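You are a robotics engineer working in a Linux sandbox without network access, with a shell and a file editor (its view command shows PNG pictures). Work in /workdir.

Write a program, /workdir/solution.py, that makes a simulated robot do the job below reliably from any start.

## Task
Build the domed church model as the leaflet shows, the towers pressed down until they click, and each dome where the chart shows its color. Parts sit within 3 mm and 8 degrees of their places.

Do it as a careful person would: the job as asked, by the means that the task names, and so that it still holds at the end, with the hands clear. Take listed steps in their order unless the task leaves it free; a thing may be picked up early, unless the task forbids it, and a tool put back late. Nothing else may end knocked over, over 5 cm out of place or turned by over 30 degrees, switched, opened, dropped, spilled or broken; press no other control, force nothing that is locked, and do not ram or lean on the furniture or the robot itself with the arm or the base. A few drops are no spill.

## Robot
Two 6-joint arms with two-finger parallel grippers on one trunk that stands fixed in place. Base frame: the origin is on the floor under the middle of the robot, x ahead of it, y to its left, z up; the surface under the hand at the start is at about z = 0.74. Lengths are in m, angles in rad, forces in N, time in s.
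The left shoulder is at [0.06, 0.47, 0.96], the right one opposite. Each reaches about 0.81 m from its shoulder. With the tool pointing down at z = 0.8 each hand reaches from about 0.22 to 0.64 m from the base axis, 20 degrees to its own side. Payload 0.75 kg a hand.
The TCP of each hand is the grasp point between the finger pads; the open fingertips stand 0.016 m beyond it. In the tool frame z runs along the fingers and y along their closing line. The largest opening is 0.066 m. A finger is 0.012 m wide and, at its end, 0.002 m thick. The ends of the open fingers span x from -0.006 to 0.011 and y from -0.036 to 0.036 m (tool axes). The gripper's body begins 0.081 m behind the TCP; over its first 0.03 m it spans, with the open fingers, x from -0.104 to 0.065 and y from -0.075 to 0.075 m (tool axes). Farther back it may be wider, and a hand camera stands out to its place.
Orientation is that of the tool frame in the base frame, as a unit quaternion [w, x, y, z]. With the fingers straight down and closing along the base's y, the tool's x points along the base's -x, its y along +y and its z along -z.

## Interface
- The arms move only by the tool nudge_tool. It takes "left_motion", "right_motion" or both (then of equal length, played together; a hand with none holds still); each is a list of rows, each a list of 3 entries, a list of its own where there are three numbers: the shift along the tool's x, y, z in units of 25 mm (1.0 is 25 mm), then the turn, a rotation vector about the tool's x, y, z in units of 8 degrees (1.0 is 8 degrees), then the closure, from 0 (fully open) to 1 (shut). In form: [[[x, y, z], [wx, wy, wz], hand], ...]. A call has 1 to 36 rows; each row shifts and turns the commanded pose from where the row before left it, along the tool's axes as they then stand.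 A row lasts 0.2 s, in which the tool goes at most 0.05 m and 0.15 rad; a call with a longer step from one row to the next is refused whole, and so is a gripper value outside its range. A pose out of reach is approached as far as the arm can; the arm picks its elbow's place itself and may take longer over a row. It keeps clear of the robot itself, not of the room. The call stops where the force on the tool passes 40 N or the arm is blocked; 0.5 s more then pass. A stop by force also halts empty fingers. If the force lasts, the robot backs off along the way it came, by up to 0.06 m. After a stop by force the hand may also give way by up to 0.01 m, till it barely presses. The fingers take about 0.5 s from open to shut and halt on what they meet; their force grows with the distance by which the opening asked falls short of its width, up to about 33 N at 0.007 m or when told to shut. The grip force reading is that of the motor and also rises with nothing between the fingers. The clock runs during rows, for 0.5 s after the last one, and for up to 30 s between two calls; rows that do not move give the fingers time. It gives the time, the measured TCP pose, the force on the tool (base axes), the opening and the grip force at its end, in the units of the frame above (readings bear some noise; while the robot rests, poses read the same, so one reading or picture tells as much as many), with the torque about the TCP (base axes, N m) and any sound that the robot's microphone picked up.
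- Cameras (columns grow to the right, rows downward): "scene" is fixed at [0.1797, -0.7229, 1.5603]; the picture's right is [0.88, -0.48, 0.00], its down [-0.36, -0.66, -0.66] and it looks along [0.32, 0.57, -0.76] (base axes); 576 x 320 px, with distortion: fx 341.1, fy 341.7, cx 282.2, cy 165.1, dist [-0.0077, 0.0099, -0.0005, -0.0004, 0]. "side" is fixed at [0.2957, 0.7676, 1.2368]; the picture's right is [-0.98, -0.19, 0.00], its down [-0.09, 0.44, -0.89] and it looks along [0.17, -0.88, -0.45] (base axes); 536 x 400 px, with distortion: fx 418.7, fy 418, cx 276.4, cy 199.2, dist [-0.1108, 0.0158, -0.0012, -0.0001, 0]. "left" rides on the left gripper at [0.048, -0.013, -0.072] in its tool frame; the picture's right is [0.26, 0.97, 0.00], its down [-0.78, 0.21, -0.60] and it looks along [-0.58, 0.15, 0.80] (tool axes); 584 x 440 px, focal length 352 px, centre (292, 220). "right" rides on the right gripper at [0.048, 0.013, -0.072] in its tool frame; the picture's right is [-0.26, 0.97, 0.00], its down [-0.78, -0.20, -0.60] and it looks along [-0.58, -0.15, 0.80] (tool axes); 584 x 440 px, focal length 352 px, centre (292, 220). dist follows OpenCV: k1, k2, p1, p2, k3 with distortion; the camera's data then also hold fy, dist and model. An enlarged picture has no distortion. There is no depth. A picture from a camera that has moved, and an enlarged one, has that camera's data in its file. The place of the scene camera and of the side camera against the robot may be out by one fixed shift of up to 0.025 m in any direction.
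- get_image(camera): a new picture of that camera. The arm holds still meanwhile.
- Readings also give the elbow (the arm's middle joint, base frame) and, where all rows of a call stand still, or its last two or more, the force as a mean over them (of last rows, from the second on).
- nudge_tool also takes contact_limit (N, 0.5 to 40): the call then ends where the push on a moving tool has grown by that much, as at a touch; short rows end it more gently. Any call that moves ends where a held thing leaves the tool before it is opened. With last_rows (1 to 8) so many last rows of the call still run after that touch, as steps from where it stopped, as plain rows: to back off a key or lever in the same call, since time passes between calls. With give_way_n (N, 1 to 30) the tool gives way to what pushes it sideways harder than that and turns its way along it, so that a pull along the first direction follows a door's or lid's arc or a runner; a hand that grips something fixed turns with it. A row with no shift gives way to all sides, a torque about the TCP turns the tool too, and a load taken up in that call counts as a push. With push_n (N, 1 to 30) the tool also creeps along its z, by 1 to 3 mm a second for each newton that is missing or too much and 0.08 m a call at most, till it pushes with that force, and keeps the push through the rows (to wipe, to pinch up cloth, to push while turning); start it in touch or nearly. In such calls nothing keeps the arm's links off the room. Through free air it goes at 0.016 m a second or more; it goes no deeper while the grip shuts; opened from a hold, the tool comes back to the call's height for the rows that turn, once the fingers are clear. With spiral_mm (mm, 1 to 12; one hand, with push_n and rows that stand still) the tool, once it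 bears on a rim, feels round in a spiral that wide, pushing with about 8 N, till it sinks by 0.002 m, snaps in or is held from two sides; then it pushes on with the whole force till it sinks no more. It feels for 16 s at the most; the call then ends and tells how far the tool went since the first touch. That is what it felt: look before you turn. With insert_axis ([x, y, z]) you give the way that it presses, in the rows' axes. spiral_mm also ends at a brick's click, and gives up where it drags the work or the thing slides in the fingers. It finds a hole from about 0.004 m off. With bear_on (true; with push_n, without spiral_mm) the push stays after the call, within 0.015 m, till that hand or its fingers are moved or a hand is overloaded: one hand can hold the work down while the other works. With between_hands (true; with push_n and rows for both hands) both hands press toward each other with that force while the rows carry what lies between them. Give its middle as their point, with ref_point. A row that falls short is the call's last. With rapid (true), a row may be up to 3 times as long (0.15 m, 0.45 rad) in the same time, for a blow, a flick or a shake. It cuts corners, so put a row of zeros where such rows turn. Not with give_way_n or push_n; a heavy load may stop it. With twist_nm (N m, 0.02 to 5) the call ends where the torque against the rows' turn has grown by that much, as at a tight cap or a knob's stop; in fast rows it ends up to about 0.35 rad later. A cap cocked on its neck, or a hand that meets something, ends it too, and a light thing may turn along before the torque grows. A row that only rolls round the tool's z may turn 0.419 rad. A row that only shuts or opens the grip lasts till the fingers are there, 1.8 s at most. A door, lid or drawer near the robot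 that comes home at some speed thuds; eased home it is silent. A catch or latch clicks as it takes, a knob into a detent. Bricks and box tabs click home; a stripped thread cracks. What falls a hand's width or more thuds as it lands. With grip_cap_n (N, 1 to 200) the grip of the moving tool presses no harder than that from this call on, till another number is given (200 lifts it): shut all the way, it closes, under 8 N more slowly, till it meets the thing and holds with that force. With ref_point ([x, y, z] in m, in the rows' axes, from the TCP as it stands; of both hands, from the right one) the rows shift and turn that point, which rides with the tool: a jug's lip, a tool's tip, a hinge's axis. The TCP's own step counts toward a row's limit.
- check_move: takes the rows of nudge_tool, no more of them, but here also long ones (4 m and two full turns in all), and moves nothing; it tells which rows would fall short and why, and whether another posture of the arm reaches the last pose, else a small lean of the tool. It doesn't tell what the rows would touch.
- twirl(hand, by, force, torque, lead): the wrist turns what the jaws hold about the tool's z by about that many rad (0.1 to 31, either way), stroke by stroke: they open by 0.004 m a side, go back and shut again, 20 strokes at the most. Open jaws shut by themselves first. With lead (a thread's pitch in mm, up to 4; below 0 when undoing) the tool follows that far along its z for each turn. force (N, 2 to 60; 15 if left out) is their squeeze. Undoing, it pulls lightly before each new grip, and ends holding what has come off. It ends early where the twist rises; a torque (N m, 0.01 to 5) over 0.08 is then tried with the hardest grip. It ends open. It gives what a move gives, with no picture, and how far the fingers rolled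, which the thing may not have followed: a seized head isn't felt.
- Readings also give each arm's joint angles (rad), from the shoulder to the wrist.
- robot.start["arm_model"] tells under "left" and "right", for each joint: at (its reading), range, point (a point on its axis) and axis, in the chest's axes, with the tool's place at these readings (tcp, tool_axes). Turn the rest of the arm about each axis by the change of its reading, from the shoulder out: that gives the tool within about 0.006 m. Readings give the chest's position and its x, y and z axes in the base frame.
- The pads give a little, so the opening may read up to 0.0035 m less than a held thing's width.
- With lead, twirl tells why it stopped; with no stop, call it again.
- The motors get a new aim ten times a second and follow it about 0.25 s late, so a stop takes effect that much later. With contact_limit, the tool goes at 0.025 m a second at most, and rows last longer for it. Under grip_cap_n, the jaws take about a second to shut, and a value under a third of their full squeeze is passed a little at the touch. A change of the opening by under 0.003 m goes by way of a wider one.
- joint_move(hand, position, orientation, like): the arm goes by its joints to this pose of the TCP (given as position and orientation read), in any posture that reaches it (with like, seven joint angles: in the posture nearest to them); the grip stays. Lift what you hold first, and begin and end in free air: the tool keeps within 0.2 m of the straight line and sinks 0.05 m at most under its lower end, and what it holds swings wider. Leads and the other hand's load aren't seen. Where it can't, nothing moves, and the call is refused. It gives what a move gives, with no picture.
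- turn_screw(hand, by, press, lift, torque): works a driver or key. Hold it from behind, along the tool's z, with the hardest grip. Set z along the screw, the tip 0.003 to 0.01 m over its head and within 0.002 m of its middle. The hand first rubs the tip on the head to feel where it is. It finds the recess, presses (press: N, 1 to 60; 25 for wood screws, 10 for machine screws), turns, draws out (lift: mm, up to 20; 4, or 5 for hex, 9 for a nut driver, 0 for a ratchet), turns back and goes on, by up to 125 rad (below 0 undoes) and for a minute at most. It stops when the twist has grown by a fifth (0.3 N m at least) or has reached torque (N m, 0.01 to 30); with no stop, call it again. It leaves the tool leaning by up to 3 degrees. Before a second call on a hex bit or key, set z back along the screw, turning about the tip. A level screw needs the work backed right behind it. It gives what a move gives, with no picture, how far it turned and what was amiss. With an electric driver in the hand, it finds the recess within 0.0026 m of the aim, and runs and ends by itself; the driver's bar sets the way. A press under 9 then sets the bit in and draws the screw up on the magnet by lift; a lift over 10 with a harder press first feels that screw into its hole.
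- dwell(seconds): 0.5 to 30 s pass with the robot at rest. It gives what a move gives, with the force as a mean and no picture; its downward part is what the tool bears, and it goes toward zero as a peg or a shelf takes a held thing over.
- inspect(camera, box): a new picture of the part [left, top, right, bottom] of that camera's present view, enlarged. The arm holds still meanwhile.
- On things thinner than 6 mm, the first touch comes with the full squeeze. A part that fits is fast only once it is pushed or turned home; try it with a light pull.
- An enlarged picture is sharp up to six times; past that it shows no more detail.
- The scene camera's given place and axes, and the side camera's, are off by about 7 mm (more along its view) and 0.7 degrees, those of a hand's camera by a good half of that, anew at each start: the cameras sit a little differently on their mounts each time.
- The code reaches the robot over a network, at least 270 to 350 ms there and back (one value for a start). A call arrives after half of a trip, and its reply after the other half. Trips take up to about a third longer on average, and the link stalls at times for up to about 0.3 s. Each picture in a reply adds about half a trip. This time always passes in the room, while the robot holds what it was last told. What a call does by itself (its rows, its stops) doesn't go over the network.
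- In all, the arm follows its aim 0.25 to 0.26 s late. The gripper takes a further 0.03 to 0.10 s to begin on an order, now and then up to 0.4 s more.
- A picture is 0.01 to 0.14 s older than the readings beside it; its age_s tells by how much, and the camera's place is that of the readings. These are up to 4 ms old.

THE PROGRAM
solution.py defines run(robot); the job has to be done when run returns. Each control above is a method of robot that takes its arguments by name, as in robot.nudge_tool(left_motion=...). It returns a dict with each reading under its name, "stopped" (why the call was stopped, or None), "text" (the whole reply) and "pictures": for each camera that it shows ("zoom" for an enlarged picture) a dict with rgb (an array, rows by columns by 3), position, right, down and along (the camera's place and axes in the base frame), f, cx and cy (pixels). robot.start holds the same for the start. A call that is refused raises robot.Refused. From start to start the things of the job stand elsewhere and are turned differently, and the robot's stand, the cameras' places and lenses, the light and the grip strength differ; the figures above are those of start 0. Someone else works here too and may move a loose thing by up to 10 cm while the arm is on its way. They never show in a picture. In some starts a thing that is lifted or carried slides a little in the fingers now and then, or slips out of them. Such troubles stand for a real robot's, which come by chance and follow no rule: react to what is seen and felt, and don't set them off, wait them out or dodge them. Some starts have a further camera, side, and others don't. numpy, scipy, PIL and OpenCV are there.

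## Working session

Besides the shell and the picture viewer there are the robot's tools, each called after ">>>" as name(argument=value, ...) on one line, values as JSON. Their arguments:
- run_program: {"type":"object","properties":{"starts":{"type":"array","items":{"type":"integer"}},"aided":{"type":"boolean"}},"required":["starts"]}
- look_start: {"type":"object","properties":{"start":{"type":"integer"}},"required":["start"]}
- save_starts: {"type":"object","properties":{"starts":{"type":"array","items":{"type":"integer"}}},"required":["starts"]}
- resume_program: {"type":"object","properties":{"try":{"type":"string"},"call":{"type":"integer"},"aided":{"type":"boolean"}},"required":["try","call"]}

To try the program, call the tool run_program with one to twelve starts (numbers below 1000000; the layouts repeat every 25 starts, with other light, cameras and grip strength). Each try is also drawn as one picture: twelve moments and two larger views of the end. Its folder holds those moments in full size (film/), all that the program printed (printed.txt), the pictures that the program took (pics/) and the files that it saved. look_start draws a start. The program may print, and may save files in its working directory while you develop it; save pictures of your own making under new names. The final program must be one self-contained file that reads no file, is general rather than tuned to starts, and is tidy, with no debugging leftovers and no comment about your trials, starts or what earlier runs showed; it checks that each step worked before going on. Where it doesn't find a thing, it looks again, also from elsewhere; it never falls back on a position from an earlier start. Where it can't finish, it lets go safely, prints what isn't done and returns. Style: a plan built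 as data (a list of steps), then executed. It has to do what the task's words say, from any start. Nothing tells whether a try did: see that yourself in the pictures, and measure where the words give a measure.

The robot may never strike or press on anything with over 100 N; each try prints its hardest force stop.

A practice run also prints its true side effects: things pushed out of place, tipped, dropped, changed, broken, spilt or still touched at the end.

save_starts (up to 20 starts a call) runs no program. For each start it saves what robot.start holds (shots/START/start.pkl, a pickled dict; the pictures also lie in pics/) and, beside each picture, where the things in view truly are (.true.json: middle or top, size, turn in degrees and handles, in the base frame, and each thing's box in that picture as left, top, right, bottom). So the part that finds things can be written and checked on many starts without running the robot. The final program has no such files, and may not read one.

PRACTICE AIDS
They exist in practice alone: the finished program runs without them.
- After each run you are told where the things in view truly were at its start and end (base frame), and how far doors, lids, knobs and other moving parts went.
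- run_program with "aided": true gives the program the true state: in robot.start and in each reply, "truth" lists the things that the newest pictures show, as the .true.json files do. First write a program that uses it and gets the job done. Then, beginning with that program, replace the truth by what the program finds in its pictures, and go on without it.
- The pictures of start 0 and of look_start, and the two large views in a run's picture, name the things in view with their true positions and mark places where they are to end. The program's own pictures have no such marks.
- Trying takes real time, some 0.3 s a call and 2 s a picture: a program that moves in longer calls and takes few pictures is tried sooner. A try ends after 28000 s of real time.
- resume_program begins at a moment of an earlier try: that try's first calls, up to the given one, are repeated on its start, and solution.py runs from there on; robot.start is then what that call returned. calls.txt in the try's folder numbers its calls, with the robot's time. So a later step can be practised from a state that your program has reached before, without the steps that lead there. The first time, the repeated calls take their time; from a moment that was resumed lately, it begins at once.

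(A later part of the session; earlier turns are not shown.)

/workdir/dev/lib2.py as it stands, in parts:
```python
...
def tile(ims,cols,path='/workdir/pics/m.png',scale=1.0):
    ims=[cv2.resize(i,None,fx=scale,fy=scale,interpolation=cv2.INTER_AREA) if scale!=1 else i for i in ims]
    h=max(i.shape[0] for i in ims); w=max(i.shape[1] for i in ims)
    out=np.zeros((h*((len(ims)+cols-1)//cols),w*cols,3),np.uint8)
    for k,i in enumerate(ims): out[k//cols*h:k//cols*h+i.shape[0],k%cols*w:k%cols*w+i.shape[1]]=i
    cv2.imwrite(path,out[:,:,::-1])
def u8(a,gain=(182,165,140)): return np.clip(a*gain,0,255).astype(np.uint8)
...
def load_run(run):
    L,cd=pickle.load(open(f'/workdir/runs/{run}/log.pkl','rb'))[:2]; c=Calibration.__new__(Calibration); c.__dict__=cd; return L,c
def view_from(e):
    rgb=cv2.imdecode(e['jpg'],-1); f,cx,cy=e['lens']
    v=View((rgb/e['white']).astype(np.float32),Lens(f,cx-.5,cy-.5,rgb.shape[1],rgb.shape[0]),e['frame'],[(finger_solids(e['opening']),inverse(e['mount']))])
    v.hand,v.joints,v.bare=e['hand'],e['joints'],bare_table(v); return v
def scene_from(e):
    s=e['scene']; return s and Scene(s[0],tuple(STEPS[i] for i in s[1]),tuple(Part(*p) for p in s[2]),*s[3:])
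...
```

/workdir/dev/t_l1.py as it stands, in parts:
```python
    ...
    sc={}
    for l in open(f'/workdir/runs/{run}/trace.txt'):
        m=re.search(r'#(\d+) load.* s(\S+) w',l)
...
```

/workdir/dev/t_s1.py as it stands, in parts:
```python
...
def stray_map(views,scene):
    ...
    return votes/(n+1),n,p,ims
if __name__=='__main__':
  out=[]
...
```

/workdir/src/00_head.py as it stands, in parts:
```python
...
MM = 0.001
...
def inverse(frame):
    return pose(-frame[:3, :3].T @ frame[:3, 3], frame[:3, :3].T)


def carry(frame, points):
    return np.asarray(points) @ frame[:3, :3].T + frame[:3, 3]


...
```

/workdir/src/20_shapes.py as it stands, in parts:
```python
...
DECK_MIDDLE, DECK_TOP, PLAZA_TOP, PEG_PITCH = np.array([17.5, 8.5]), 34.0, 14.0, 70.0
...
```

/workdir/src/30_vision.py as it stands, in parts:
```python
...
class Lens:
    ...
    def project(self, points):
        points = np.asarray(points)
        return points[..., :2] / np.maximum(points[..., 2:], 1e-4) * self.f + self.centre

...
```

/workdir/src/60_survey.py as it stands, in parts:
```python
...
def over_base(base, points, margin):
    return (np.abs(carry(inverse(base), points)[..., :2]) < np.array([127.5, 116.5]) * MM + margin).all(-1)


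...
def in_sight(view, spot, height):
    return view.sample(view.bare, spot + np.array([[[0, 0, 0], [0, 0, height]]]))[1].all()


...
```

>>> run_program(starts=[42,47,48,34,45,1,2,6,8,14], aided=true)

```text
start 42: the program ran to its end; ended at 1462 s after 681 calls; force stops 0; side effects: none; picture: runs/041_start42/film.png
truly, at the start (base frame, m): church model base middle [0.517, -0.051, 0.763], turned 93.0 degrees; small dome middle [0.349, -0.303, 0.766], turned 122.0 degrees; small dome middle [0.493, 0.275, 0.766], turned -11.0 degrees; small dome middle [0.327, -0.456, 0.766], turned -171.0 degrees; small dome middle [0.593, 0.24, 0.766], turned 171.0 degrees; large dome middle [0.504, 0.177, 0.77], turned 43.0 degrees; large dome middle [0.407, -0.475, 0.77], turned -116.0 degrees; large dome middle [0.57, 0.177, 0.77], turned -164.0 degrees; large dome middle [0.307, -0.137, 0.77], turned 135.0 degrees; tent spire middle [0.63, -0.422, 0.773], turned 138.0 degrees; top dome middle [0.337, -0.206, 0.763], turned 58.0 degrees; model tree middle [0.345, -0.016, 0.762], turned -58.0 degrees; short tower middle [0.475, 0.375, 0.767], turned 102.0 degrees; short tower middle [0.444, -0.414, 0.767], turned -10.0 degrees; short tower middle [0.443, 0.239, 0.767], turned 85.0 degrees; short tower middle [0.573, -0.337, 0.767], turned 23.0 degrees
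truly, at the end (base frame, m): church model base middle [0.517, -0.051, 0.763], turned 93.0 degrees; small dome middle [0.355, -0.184, 0.754], turned 171.0 degrees; small dome middle [0.492, -0.012, 0.788], turned -103.0 degrees; small dome middle [0.327, -0.456, 0.766], turned -171.0 degrees; small dome middle [0.593, 0.24, 0.766], turned 171.0 degrees; large dome middle [0.504, 0.177, 0.77], turned 43.0 degrees; large dome middle [0.469, -0.45, 0.77], turned -116.0 degrees; large dome middle [0.57, 0.177, 0.77], turned -164.0 degrees; large dome middle [0.298, -0.215, 0.77], turned 95.0 degrees; tent spire middle [0.63, -0.422, 0.773], turned 138.0 degrees; top dome middle [0.337, -0.206, 0.763], turned 58.0 degrees; model tree middle [0.315, 0.051, 0.755], turned 99.0 degrees; short tower middle [0.574, 0.04, 0.802], turned 47.0 degrees; short tower middle [0.582, -0.1, 0.802], turned -42.0 degrees; short tower middle [0.434, 0.033, 0.802], turned 48.0 degrees; short tower middle [0.442, -0.107, 0.802], turned 48.0 degrees
built; 8; pics; 115; real 1243s cpu 42s mem 306; Not done, or not seen to be: central tower, purple dome, pink dome, yellow dome, teal dome, orange d

start 47: the program ran to its end; ended at 2244 s after 1063 calls; force stops 0; side effects: church dome blue on the floor; picture: runs/041_start47/film.png
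truly, at the start (base frame, m): church model base middle [0.479, -0.009, 0.763], turned -87.0 degrees; small dome middle [0.459, -0.385, 0.766], turned 145.0 degrees; small dome middle [0.339, 0.171, 0.766], turned -58.0 degrees; small dome middle [0.661, -0.175, 0.766], turned 139.0 degrees; small dome middle [0.43, 0.306, 0.766], turned 82.0 degrees; large dome middle [0.517, 0.437, 0.77], turned 145.0 degrees; large dome middle [0.305, 0.005, 0.77], turned 72.0 degrees; large dome middle [0.548, 0.177, 0.77], turned -52.0 degrees; large dome middle [0.623, -0.316, 0.77], turned -127.0 degrees; tent spire middle [0.375, -0.246, 0.773], turned 41.0 degrees; top dome middle [0.431, -0.275, 0.763], turned 158.0 degrees; model tree middle [0.408, 0.388, 0.762], turned 161.0 degrees; short tower middle [0.636, 0.159, 0.767], turned 176.0 degrees; short tower middle [0.535, -0.291, 0.767], turned -16.0 degrees; short tower middle [0.547, 0.31, 0.767], turned -86.0 degrees; short tower middle [0.399, -0.336, 0.767], turned -110.0 degrees
truly, at the end (base frame, m): church model base middle [0.479, -0.009, 0.763], turned -87.0 degrees; small dome middle [0.555, 0.047, 0.846], turned -155.0 degrees; small dome middle [0.562, -0.092, 0.846], turned -89.0 degrees; small dome middle [0.415, 0.041, 0.846], turned 160.0 degrees; small dome middle [0.422, -0.099, 0.846], turned 29.0 degrees; large dome middle [0.559, -0.022, 0.872], turned 121.0 degrees; large dome middle [0.617, 0.577, 0.76], turned -76.0 degrees; large dome middle [-0.379, 1.319, 0.018], turned -67.0 degrees; large dome middle [0.448, 0.024, 0.804], turned -92.0 degrees; tent spire middle [0.375, -0.246, 0.773], turned 41.0 degrees; top dome middle [0.431, -0.275, 0.763], turned 158.0 degrees; model tree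 middle [0.408, 0.388, 0.762], turned 161.0 degrees; short tower middle [0.555, 0.047, 0.802], turned -177.0 degrees; short tower middle [0.562, -0.092, 0.802], turned 48.0 degrees; short tower middle [0.415, 0.041, 0.802], turned -132.0 degrees; short tower middle [0.422, -0.099, 0.802], turned -87.0 degrees
built; 14; pics; 155; real 1933s cpu 79s mem 309; Not done, or not seen to be: orange dome, green dome, blue dome, tent spire, tree, gold dome

start 48: the program ran to its end; ended at 2239 s after 1047 calls; force stops 0; side effects: church spire on the floor; church tree on the floor; picture: runs/041_start48/film.png
truly, at the start (base frame, m): church model base middle [0.466, 0.04, 0.763], turned -90.0 degrees; small dome middle [0.278, -0.236, 0.766], turned -145.0 degrees; small dome middle [0.309, -0.007, 0.766], turned -27.0 degrees; small dome middle [0.611, -0.13, 0.766], turned 110.0 degrees; small dome middle [0.36, 0.382, 0.766], turned 145.0 degrees; large dome middle [0.585, 0.249, 0.77], turned -3.0 degrees; large dome middle [0.406, -0.153, 0.77], turned -140.0 degrees; large dome middle [0.609, 0.396, 0.77], turned 180.0 degrees; large dome middle [0.339, -0.363, 0.77], turned -11.0 degrees; tent spire middle [0.275, -0.132, 0.773], turned -5.0 degrees; top dome middle [0.615, -0.351, 0.763], turned -78.0 degrees; model tree middle [0.449, 0.401, 0.762], turned 172.0 degrees; short tower middle [0.534, 0.341, 0.767], turned 18.0 degrees; short tower middle [0.279, -0.314, 0.767], turned 75.0 degrees; short tower middle [0.298, 0.105, 0.767], turned -96.0 degrees; short tower middle [0.555, -0.163, 0.767], turned 134.0 degrees
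truly, at the end (base frame, m): church model base middle [0.466, 0.04, 0.763], turned -90.0 degrees; small dome middle [0.545, 0.092, 0.846], turned -105.0 degrees; small dome middle [0.545, -0.048, 0.846], turned -50.0 degrees; small dome middle [0.405, 0.092, 0.846], turned 131.0 degrees; small dome middle [0.405, -0.048, 0.846], turned 140.0 degrees; large dome middle [0.545, 0.022, 0.872], turned -12.0 degrees; large dome middle [0.434, 0.072, 0.795], turned 39.0 degrees; large dome middle [0.475, -0.047, 0.872], turned 136.0 degrees; large dome middle [0.405, 0.022, 0.872], turned 43.0 degrees; top dome middle [0.615, -0.351, 0.763], turned -78.0 degrees; model tree middle [-0.21, 0.573, 0.015], turned -156.0 degrees; short tower middle [0.545, 0.092, 0.802], turned 0.0 degrees; short tower middle [0.405, -0.048, 0.802], turned 90.0 degrees; short tower middle [0.405, 0.092, 0.802], turned -91.0 degrees; short tower middle [0.545, -0.048, 0.802], turned 135.0 degrees; tall tower middle [0.405, 0.022, 0.813], turned -1.0 degrees
built; 16; pics; 158; real 1864s cpu 69s mem 307; Not done, or not seen to be: green dome, tent spire, tree, gold dome

start 34: the program ran to its end; ended at 1789 s after 858 calls; force stops 0; side effects: none; picture: runs/041_start34/film.png
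truly, at the start (base frame, m): church model base middle [0.573, -0.011, 0.763], turned 177.0 degrees; small dome middle [0.364, -0.324, 0.766], turned -40.0 degrees; small dome middle [0.539, 0.313, 0.766], turned 156.0 degrees; small dome middle [0.638, -0.179, 0.766], turned -170.0 degrees; small dome middle [0.358, 0.053, 0.766], turned 44.0 degrees; large dome middle [0.435, 0.465, 0.77], turned 87.0 degrees; large dome middle [0.358, -0.223, 0.77], turned 37.0 degrees; large dome middle [0.321, 0.147, 0.77], turned -170.0 degrees; large dome middle [0.565, -0.369, 0.77], turned -25.0 degrees; tent spire middle [0.451, -0.27, 0.773], turned -143.0 degrees; top dome middle [0.698, -0.238, 0.763], turned 20.0 degrees; model tree middle [0.4, 0.317, 0.762], turned 160.0 degrees; short tower middle [0.379, 0.377, 0.767], turned 55.0 degrees; short tower middle [0.301, -0.112, 0.767], turned 75.0 degrees; short tower middle [0.694, 0.186, 0.767], turned 39.0 degrees; short tower middle [0.495, -0.173, 0.767], turned -47.0 degrees
truly, at the end (base frame, m): church model base middle [0.573, -0.011, 0.763], turned 177.0 degrees; small dome middle [0.376, -0.123, 0.756], turned -56.0 degrees; small dome middle [0.534, 0.068, 0.801], turned 123.0 degrees; small dome middle [0.638, -0.179, 0.766], turned -170.0 degrees; small dome middle [0.495, 0.138, 0.754], turned -52.0 degrees; large dome middle [0.435, 0.465, 0.77], turned 87.0 degrees; large dome middle [0.358, -0.223, 0.77], turned 37.0 degrees; large dome middle [0.321, 0.147, 0.77], turned -170.0 degrees; large dome middle [0.565, -0.369, 0.77], turned -25.0 degrees; tent spire middle [0.451, -0.27, 0.773], turned -143.0 degrees; top dome middle [0.698, -0.238, 0.763], turned 20.0 degrees; model tree middle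 [0.4, 0.317, 0.762], turned 160.0 degrees; short tower middle [0.489, 0.055, 0.802], turned 87.0 degrees; short tower middle [0.481, -0.084, 0.802], turned 86.0 degrees; short tower middle [0.629, 0.047, 0.802], turned 42.0 degrees; short tower middle [0.621, -0.093, 0.802], turned -48.0 degrees
built; 9; pics; 145; real 1469s cpu 52s mem 312;  438 TROUBLE the short tower is not where it was #32 scores [0.0, 0.0, 0.0]; Not done, or not seen to be: purple dome, pink dome, yellow dome, teal dome, orange dome, green dome

start 45: the program ran to its end; ended at 2484 s after 1217 calls; force stops 0; side effects: church dome orange on the floor; picture: runs/041_start45/film.png
truly, at the start (base frame, m): church model base middle [0.585, -0.099, 0.763], turned 91.0 degrees; small dome middle [0.439, -0.432, 0.766], turned -109.0 degrees; small dome middle [0.626, 0.248, 0.766], turned -134.0 degrees; small dome middle [0.4, -0.38, 0.766], turned -93.0 degrees; small dome middle [0.351, -0.013, 0.766], turned -17.0 degrees; large dome middle [0.576, 0.07, 0.77], turned -94.0 degrees; large dome middle [0.336, -0.143, 0.77], turned 162.0 degrees; large dome middle [0.425, 0.113, 0.77], turned -65.0 degrees; large dome middle [0.317, -0.442, 0.77], turned -145.0 degrees; tent spire middle [0.409, -0.324, 0.773], turned -77.0 degrees; top dome middle [0.676, -0.284, 0.763], turned -25.0 degrees; model tree middle [0.544, 0.13, 0.762], turned -7.0 degrees; short tower middle [0.401, -0.117, 0.767], turned 55.0 degrees; short tower middle [0.552, -0.366, 0.767], turned 103.0 degrees; short tower middle [0.42, 0.035, 0.767], turned -34.0 degrees; short tower middle [0.58, -0.434, 0.767], turned -53.0 degrees
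truly, at the end (base frame, m): church model base middle [0.585, -0.099, 0.763], turned 91.0 degrees; small dome middle [0.508, -0.153, 0.846], turned -79.0 degrees; small dome middle [0.505, -0.013, 0.846], turned -158.0 degrees; small dome middle [0.648, -0.15, 0.846], turned -94.0 degrees; small dome middle [0.645, -0.01, 0.846], turned 20.0 degrees; large dome middle [0.535, 0.102, 0.761], turned -110.0 degrees; large dome middle [0.436, -0.263, 0.756], turned -136.0 degrees; large dome middle [0.575, -0.011, 0.872], turned -87.0 degrees; large dome middle [0.293, 0.464, 0.021], turned 50.0 degrees; tent spire middle [0.409, -0.324, 0.773], turned -77.0 degrees; top dome middle [0.676, -0.284, 0.763], turned -25.0 degrees; model tree middle [0.548, 0.136, 0.762], turned -12.0 degrees; short tower middle [0.645, -0.01, 0.802], turned 1.0 degrees; short tower middle [0.508, -0.153, 0.802], turned 136.0 degrees; short tower middle [0.648, -0.15, 0.802], turned -89.0 degrees; short tower middle [0.505, -0.013, 0.802], turned -44.0 degrees
built; 14; pics; 166; real 2046s cpu 79s mem 306; Not done, or not seen to be: orange dome, green dome, red dome, tent spire, tree, gold dome

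start 1: the program ran to its end; ended at 2100 s after 1010 calls; force stops 0; side effects: church dome pink on the floor; picture: runs/041_start1/film.png
truly, at the start (base frame, m): church model base middle [0.515, -0.129, 0.763], turned -91.0 degrees; small dome middle [0.339, -0.395, 0.766], turned 101.0 degrees; small dome middle [0.511, 0.185, 0.766], turned -140.0 degrees; small dome middle [0.487, -0.318, 0.766], turned 173.0 degrees; small dome middle [0.36, 0.218, 0.766], turned 87.0 degrees; large dome middle [0.623, 0.166, 0.77], turned -137.0 degrees; large dome middle [0.545, -0.414, 0.77], turned 92.0 degrees; large dome middle [0.345, -0.016, 0.77], turned -3.0 degrees; large dome middle [0.594, -0.337, 0.77], turned 126.0 degrees; tent spire middle [0.675, -0.276, 0.773], turned 15.0 degrees; top dome middle [0.44, -0.455, 0.763], turned -141.0 degrees; model tree middle [0.345, 0.13, 0.762], turned -117.0 degrees; short tower middle [0.607, 0.098, 0.767], turned -53.0 degrees; short tower middle [0.535, -0.471, 0.767], turned 30.0 degrees; short tower middle [0.394, 0.053, 0.767], turned 99.0 degrees; short tower middle [0.339, -0.119, 0.767], turned -78.0 degrees
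truly, at the end (base frame, m): church model base middle [0.515, -0.129, 0.763], turned -91.0 degrees; small dome middle [0.595, -0.077, 0.846], turned 92.0 degrees; small dome middle [0.593, -0.217, 0.846], turned 147.0 degrees; small dome middle [0.567, -0.129, 0.8], turned -175.0 degrees; small dome middle [-0.082, -0.373, 0.016], turned 144.0 degrees; large dome middle [0.623, 0.166, 0.77], turned -137.0 degrees; large dome middle [0.489, -0.122, 0.804], turned 25.0 degrees; large dome middle [0.345, -0.016, 0.77], turned -3.0 degrees; large dome middle [0.594, -0.337, 0.77], turned 126.0 degrees; tent spire middle [0.675, -0.276, 0.773], turned 15.0 degrees; top dome middle [0.44, -0.455, 0.763], turned -141.0 degrees; model tree middle [0.345, 0.13, 0.762], turned -117.0 degrees; short tower middle [0.593, -0.217, 0.802], turned -135.0 degrees; short tower middle [0.453, -0.216, 0.802], turned -1.0 degrees; short tower middle [0.594, -0.077, 0.802], turned 88.0 degrees; short tower middle [0.454, -0.076, 0.802], turned -46.0 degrees
built; 11; pics; 160; real 1756s cpu 71s mem 310;  297 TROUBLE the short tower is not where it was #25 scores [0.0, 0.0, 0.0]; Not done, or not seen to be: purple dome, pink dome, orange dome, green dome, blue dome, red dome, t

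start 2: the program ran to its end; ended at 2368 s after 1132 calls; force stops 0; side effects: church dome red on the floor; picture: runs/041_start2/film.png
truly, at the start (base frame, m): church model base middle [0.545, -0.072, 0.763], turned 93.0 degrees; small dome middle [0.672, -0.329, 0.766], turned 149.0 degrees; small dome middle [0.645, 0.161, 0.766], turned 55.0 degrees; small dome middle [0.423, -0.427, 0.766], turned -148.0 degrees; small dome middle [0.326, -0.008, 0.766], turned 76.0 degrees; large dome middle [0.503, 0.18, 0.77], turned -50.0 degrees; large dome middle [0.483, -0.271, 0.77], turned -39.0 degrees; large dome middle [0.346, 0.095, 0.77], turned 13.0 degrees; large dome middle [0.351, -0.253, 0.77], turned -71.0 degrees; tent spire middle [0.376, -0.331, 0.773], turned 17.0 degrees; top dome middle [0.289, -0.286, 0.763], turned 93.0 degrees; model tree middle [0.712, 0.221, 0.762], turned -16.0 degrees; short tower middle [0.565, 0.13, 0.767], turned -94.0 degrees; short tower middle [0.565, -0.277, 0.767], turned -180.0 degrees; short tower middle [0.454, 0.241, 0.767], turned 3.0 degrees; short tower middle [0.425, -0.28, 0.767], turned 88.0 degrees
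truly, at the end (base frame, m): church model base middle [0.545, -0.072, 0.763], turned 93.0 degrees; small dome middle [0.469, -0.128, 0.846], turned 175.0 degrees; small dome middle [0.462, 0.011, 0.846], turned 32.0 degrees; small dome middle [0.609, -0.121, 0.846], turned -93.0 degrees; small dome middle [0.602, 0.019, 0.846], turned 69.0 degrees; large dome middle [0.832, -0.217, 0.021], turned -94.0 degrees; large dome middle [0.539, -0.125, 0.872], turned -32.0 degrees; large dome middle [0.532, 0.016, 0.872], turned -11.0 degrees; large dome middle [0.605, -0.051, 0.872], turned -45.0 degrees; tent spire middle [0.475, -0.48, 0.751], turned 88.0 degrees; top dome middle [0.505, -0.088, 0.786], turned 152.0 degrees; model tree middle [0.712, 0.221, 0.762], turned -16.0 degrees; short tower middle [0.462, 0.012, 0.802], turned -132.0 degrees; short tower middle [0.609, -0.121, 0.802], turned -177.0 degrees; short tower middle [0.602, 0.019, 0.802], turned 2.0 degrees; short tower middle [0.469, -0.128, 0.802], turned 93.0 degrees
built; 16; pics; 162; real 1965s cpu 74s mem 308; Not done, or not seen to be: red dome, tent spire, tree, gold dome

start 6: the program ran to its end; ended at 2058 s after 1022 calls; force stops 0; side effects: none; picture: runs/041_start6/film.png
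truly, at the start (base frame, m): church model base middle [0.467, -0.161, 0.763], turned -90.0 degrees; small dome middle [0.268, -0.41, 0.766], turned -149.0 degrees; small dome middle [0.412, 0.106, 0.766], turned -101.0 degrees; small dome middle [0.268, -0.282, 0.766], turned -110.0 degrees; small dome middle [0.276, 0.043, 0.766], turned -179.0 degrees; large dome middle [0.294, -0.118, 0.77], turned 47.0 degrees; large dome middle [0.457, -0.377, 0.77], turned -112.0 degrees; large dome middle [0.529, 0.041, 0.77], turned -93.0 degrees; large dome middle [0.639, -0.4, 0.77], turned -150.0 degrees; tent spire middle [0.467, -0.48, 0.773], turned 53.0 degrees; top dome middle [0.434, -0.321, 0.763], turned 82.0 degrees; model tree middle [0.631, 0.047, 0.762], turned -57.0 degrees; short tower middle [0.352, 0.076, 0.767], turned -99.0 degrees; short tower middle [0.345, -0.535, 0.767], turned -171.0 degrees; short tower middle [0.311, 0.193, 0.767], turned 146.0 degrees; short tower middle [0.345, -0.334, 0.767], turned -122.0 degrees
truly, at the end (base frame, m): church model base middle [0.466, -0.161, 0.763], turned -90.0 degrees; small dome middle [0.545, -0.108, 0.846], turned -170.0 degrees; small dome middle [0.545, -0.248, 0.846], turned -155.0 degrees; small dome middle [0.405, -0.108, 0.846], turned -104.0 degrees; small dome middle [0.405, -0.248, 0.846], turned 143.0 degrees; large dome middle [0.545, -0.178, 0.872], turned 16.0 degrees; large dome middle [0.667, 0.02, 0.761], turned -137.0 degrees; large dome middle [0.358, 0.414, 0.758], turned -78.0 degrees; large dome middle [0.499, -0.145, 0.795], turned -178.0 degrees; tent spire middle [0.467, -0.48, 0.773], turned 53.0 degrees; top dome middle [0.434, -0.321, 0.763], turned 82.0 degrees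; short tower middle [0.545, -0.108, 0.802], turned -136.0 degrees; short tower middle [0.545, -0.248, 0.802], turned -135.0 degrees; short tower middle [0.405, -0.248, 0.802], turned 90.0 degrees; short tower middle [0.405, -0.108, 0.802], turned -90.0 degrees; tall tower middle [0.475, -0.248, 0.813], turned 135.0 degrees
built; 14; pics; 152; real 1823s cpu 80s mem 304; Not done, or not seen to be: orange dome, green dome, blue dome, tent spire, tree, gold dome

start 8: the program ran to its end; ended at 1151 s after 520 calls; force stops 0; side effects: church tower on the floor; picture: runs/041_start8/film.png
truly, at the start (base frame, m): church model base middle [0.474, -0.005, 0.763], turned -17.0 degrees; small dome middle [0.372, -0.195, 0.766], turned -104.0 degrees; small dome middle [0.57, 0.413, 0.766], turned 158.0 degrees; small dome middle [0.663, -0.253, 0.766], turned 93.0 degrees; small dome middle [0.319, 0.248, 0.766], turned -47.0 degrees; large dome middle [0.569, 0.187, 0.77], turned 158.0 degrees; large dome middle [0.416, -0.333, 0.77], turned -150.0 degrees; large dome middle [0.335, 0.365, 0.77], turned 112.0 degrees; large dome middle [0.482, -0.199, 0.77], turned 50.0 degrees; tent spire middle [0.491, -0.413, 0.773], turned 104.0 degrees; top dome middle [0.43, -0.271, 0.763], turned 105.0 degrees; model tree middle [0.422, 0.305, 0.762], turned -53.0 degrees; short tower middle [0.499, 0.246, 0.767], turned 56.0 degrees; short tower middle [0.572, -0.343, 0.767], turned -62.0 degrees; short tower middle [0.395, 0.433, 0.767], turned 82.0 degrees; short tower middle [0.494, -0.258, 0.767], turned 8.0 degrees
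truly, at the end (base frame, m): church model base middle [0.474, -0.006, 0.763], turned -17.0 degrees; small dome middle [0.372, -0.195, 0.766], turned -104.0 degrees; small dome middle [0.57, 0.413, 0.766], turned 158.0 degrees; small dome middle [0.663, -0.253, 0.766], turned 93.0 degrees; small dome middle [0.319, 0.248, 0.766], turned -47.0 degrees; large dome middle [0.569, 0.187, 0.77], turned 158.0 degrees; large dome middle [0.416, -0.333, 0.77], turned -150.0 degrees; large dome middle [0.335, 0.365, 0.77], turned 112.0 degrees; large dome middle [0.482, -0.199, 0.77], turned 50.0 degrees; tent spire middle [0.491, -0.413, 0.773], turned 104.0 degrees; top dome middle [0.43, -0.271, 0.763], turned 105.0 degrees; model tree middle [0.422, 0.305, 0.762], turned -53.0 degrees; short tower middle [0.447, 0.085, 0.802], turned 28.0 degrees; short tower middle [0.406, -0.049, 0.802], turned -17.0 degrees; short tower middle [0.581, 0.043, 0.802], turned 72.0 degrees; short tower middle [0.539, -0.09, 0.802], turned -18.0 degrees
built; 6; pics; 101; real 957s cpu 33s mem 310; Not done, or not seen to be: tall tower, tall tower, central tower, purple dome, pink dome, yellow d

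start 14: the program ran to its end; ended at 1525 s after 781 calls; force stops 0; side effects: church dome teal on the floor; church dome pink on the floor; picture: runs/041_start14/film.png
truly, at the start (base frame, m): church model base middle [0.378, -0.168, 0.763], turned -92.0 degrees; small dome middle [0.315, -0.554, 0.766], turned 26.0 degrees; small dome middle [0.467, 0.102, 0.766], turned 148.0 degrees; small dome middle [0.524, -0.48, 0.766], turned -178.0 degrees; small dome middle [0.418, 0.275, 0.766], turned 174.0 degrees; large dome middle [0.478, 0.264, 0.77], turned 164.0 degrees; large dome middle [0.42, -0.438, 0.77], turned -67.0 degrees; large dome middle [0.334, 0.119, 0.77], turned 93.0 degrees; large dome middle [0.323, -0.365, 0.77], turned -166.0 degrees; tent spire middle [0.668, -0.231, 0.773], turned -173.0 degrees; top dome middle [0.574, -0.182, 0.763], turned -164.0 degrees; model tree middle [0.388, 0.161, 0.762], turned 89.0 degrees; short tower middle [0.591, 0.178, 0.767], turned 144.0 degrees; short tower middle [0.467, -0.339, 0.767], turned -36.0 degrees; short tower middle [0.442, 0.191, 0.767], turned 106.0 degrees; short tower middle [0.302, -0.43, 0.767], turned -81.0 degrees
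truly, at the end (base frame, m): church model base middle [0.378, -0.168, 0.763], turned -92.0 degrees; small dome middle [0.459, -0.119, 0.846], turned 75.0 degrees; small dome middle [-0.032, -0.719, 0.016], turned -147.0 degrees; small dome middle [0.55, -0.266, 0.754], turned 66.0 degrees; small dome middle [-0.593, -0.612, 0.014], turned 142.0 degrees; large dome middle [0.478, 0.264, 0.77], turned 164.0 degrees; large dome middle [0.42, -0.438, 0.77], turned -67.0 degrees; large dome middle [0.334, 0.119, 0.77], turned 93.0 degrees; large dome middle [0.323, -0.365, 0.77], turned -166.0 degrees; tent spire middle [0.668, -0.231, 0.773], turned -173.0 degrees; top dome middle [0.574, -0.182, 0.763], turned -164.0 degrees; model tree middle [0.388, 0.161, 0.762], turned 89.0 degrees; short tower middle [0.319, -0.113, 0.802], turned 88.0 degrees; short tower middle [0.314, -0.253, 0.802], turned -47.0 degrees; short tower middle [0.459, -0.118, 0.802], turned -48.0 degrees; short tower middle [0.453, -0.258, 0.802], turned -92.0 degrees
built; 10; pics; 123; real 1305s cpu 46s mem 307; Not done, or not seen to be: purple dome, pink dome, teal dome, orange dome, green dome, blue dome,
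```

```bash
cd /workdir; grep -H "DROP\|SURVEY" runs/041_start*/trace.txt | sed 's|runs/041_start||; s|/trace.txt||' | paste - - | cut -c1-90; cat > dev/t_s2.py <<'E'
exec(open('/workdir/dev/t_s1.py').read().split("if __name__")[0])
ims=[]
for s in (42,47,48,34,45,1,2,6,8,14):
    run=f'041_start{s}'; L,c=load_run(run); n=int(re.findall(r'SURVEY (\d+)',open(f'/workdir/runs/{run}/trace.txt').read())[-1])
    V=[view_from(e) for e in L[n-15:n+1]]; sc=scene_from(L[n])
    m,cnt,p,_=stray_map(V,sc); m=cv2.GaussianBlur(np.float32(m),(0,0),1.5); ob=over_base(sc.base,p,0.02)
    pk=(m==cv2.dilate(m,np.ones((11,11))))&ob&(m>0.28)
    print(s,sorted([(round(float(v),2),tuple((q*1000).round().astype(int).tolist()),int(k)) for v,q,k in zip(m[pk],p[pk],cnt[pk])])[::-1][:5])
    mid=carry(sc.base,np.r_[DECK_MIDDLE*MM,0.05])
    v=min([v for v in V if in_sight(v,mid,0.05)],key=lambda v:np.linalg.norm((v.frame[:3,3]-mid)[:2])+0.0004*np.linalg.norm(v.lens.project(carry(inverse(v.frame),mid))-(292,260)))
    q=v.lens.project(carry(inverse(v.frame),mid)).astype(int); x,y=np.clip(q-(175,160),0,(234,120)); im=np.ascontiguousarray(u8(v.colour)[y:y+320,x:x+350][::-1,::-1]); cv2.putText(im,str(s),(5,20),0,0.7,(255,0,0),2); ims.append(im)
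tile(ims,5)
E
python dev/t_s2.py
```

```text
1:DROP pink dome [413. -53. 895.]	1:SURVEY 123
1:DROP purple dome [ 556. -137.  935.]	1:SURVEY 141
1:DROP green dome [ 513. -124.  935.]	1:SURVEY 159
14:DROP pink dome [ 304. -121.  910.]	14:SURVEY 86
14:DROP purple dome [ 445. -227.  915.]	14:SURVEY 104
14:DROP teal dome [288. -91. 900.]	14:SURVEY 122
2:DROP red dome [430.  18. 945.]	2:SURVEY 125
2:DROP tent spire [ 538. -152.  965.]	2:SURVEY 143
2:DROP gold dome [471. -99. 940.]	2:SURVEY 161
34:DROP yellow dome [468. -84. 905.]	34:SURVEY 107
34:DROP teal dome [514.  79. 915.]	34:SURVEY 125
34:DROP pink dome [484.  92. 895.]	34:SURVEY 144
42:DROP central tower [405. -26. 965.]	42:SURVEY 77
42:DROP yellow dome [ 451. -127.  905.]	42:SURVEY 96
42:DROP teal dome [460.  -1. 920.]	42:SURVEY 114
45:DROP green dome [ 479. -177.  940.]	45:SURVEY 128
45:DROP orange dome [ 490. -139.  945.]	45:SURVEY 147
45:DROP red dome [494.   4. 940.]	45:SURVEY 165
47:DROP green dome [502.  59. 935.]	47:SURVEY 117
47:DROP blue dome [384.  75. 940.]	47:SURVEY 135
47:DROP orange dome [449.  26. 940.]	47:SURVEY 154
48:DROP green dome [452.  22. 970.]	48:SURVEY 121
48:DROP tent spire [387.   2. 965.]	48:SURVEY 139
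48:DROP tree [395.  42. 975.]	48:SURVEY 157
6:DROP green dome [558. -94. 945.]	6:SURVEY 115
6:DROP orange dome [ 522. -167.  975.]	6:SURVEY 133
6:DROP blue dome [408. -79. 940.]	6:SURVEY 151
8:DROP tall tower [448. -10. 910.]	8:SURVEY 64
8:DROP tall tower [430. -37. 925.]	8:SURVEY 82
8:DROP central tower [440. 113. 940.]	8:SURVEY 100
42 [(0.77, (480, -10, 789), 6)]
47 [(0.79, (452, 18, 789), 5), (0.31, (548, 6, 789), 3)]
48 [(0.68, (432, 70, 789), 2)]
34 [(0.55, (520, 70, 789), 5)]
45 [(0.29, (564, -34, 789), 3)]
1 [(0.82, (488, -122, 789), 5), (0.78, (564, -126, 789), 5)]
2 [(0.79, (504, -98, 789), 5)]
6 [(0.75, (508, -150, 789), 5), (0.31, (444, -202, 789), 4)]
8 [(0.85, (456, -26, 789), 6)]
14 [(0.36, (312, -226, 789), 3), (0.33, (348, -170, 789), 3)]
```

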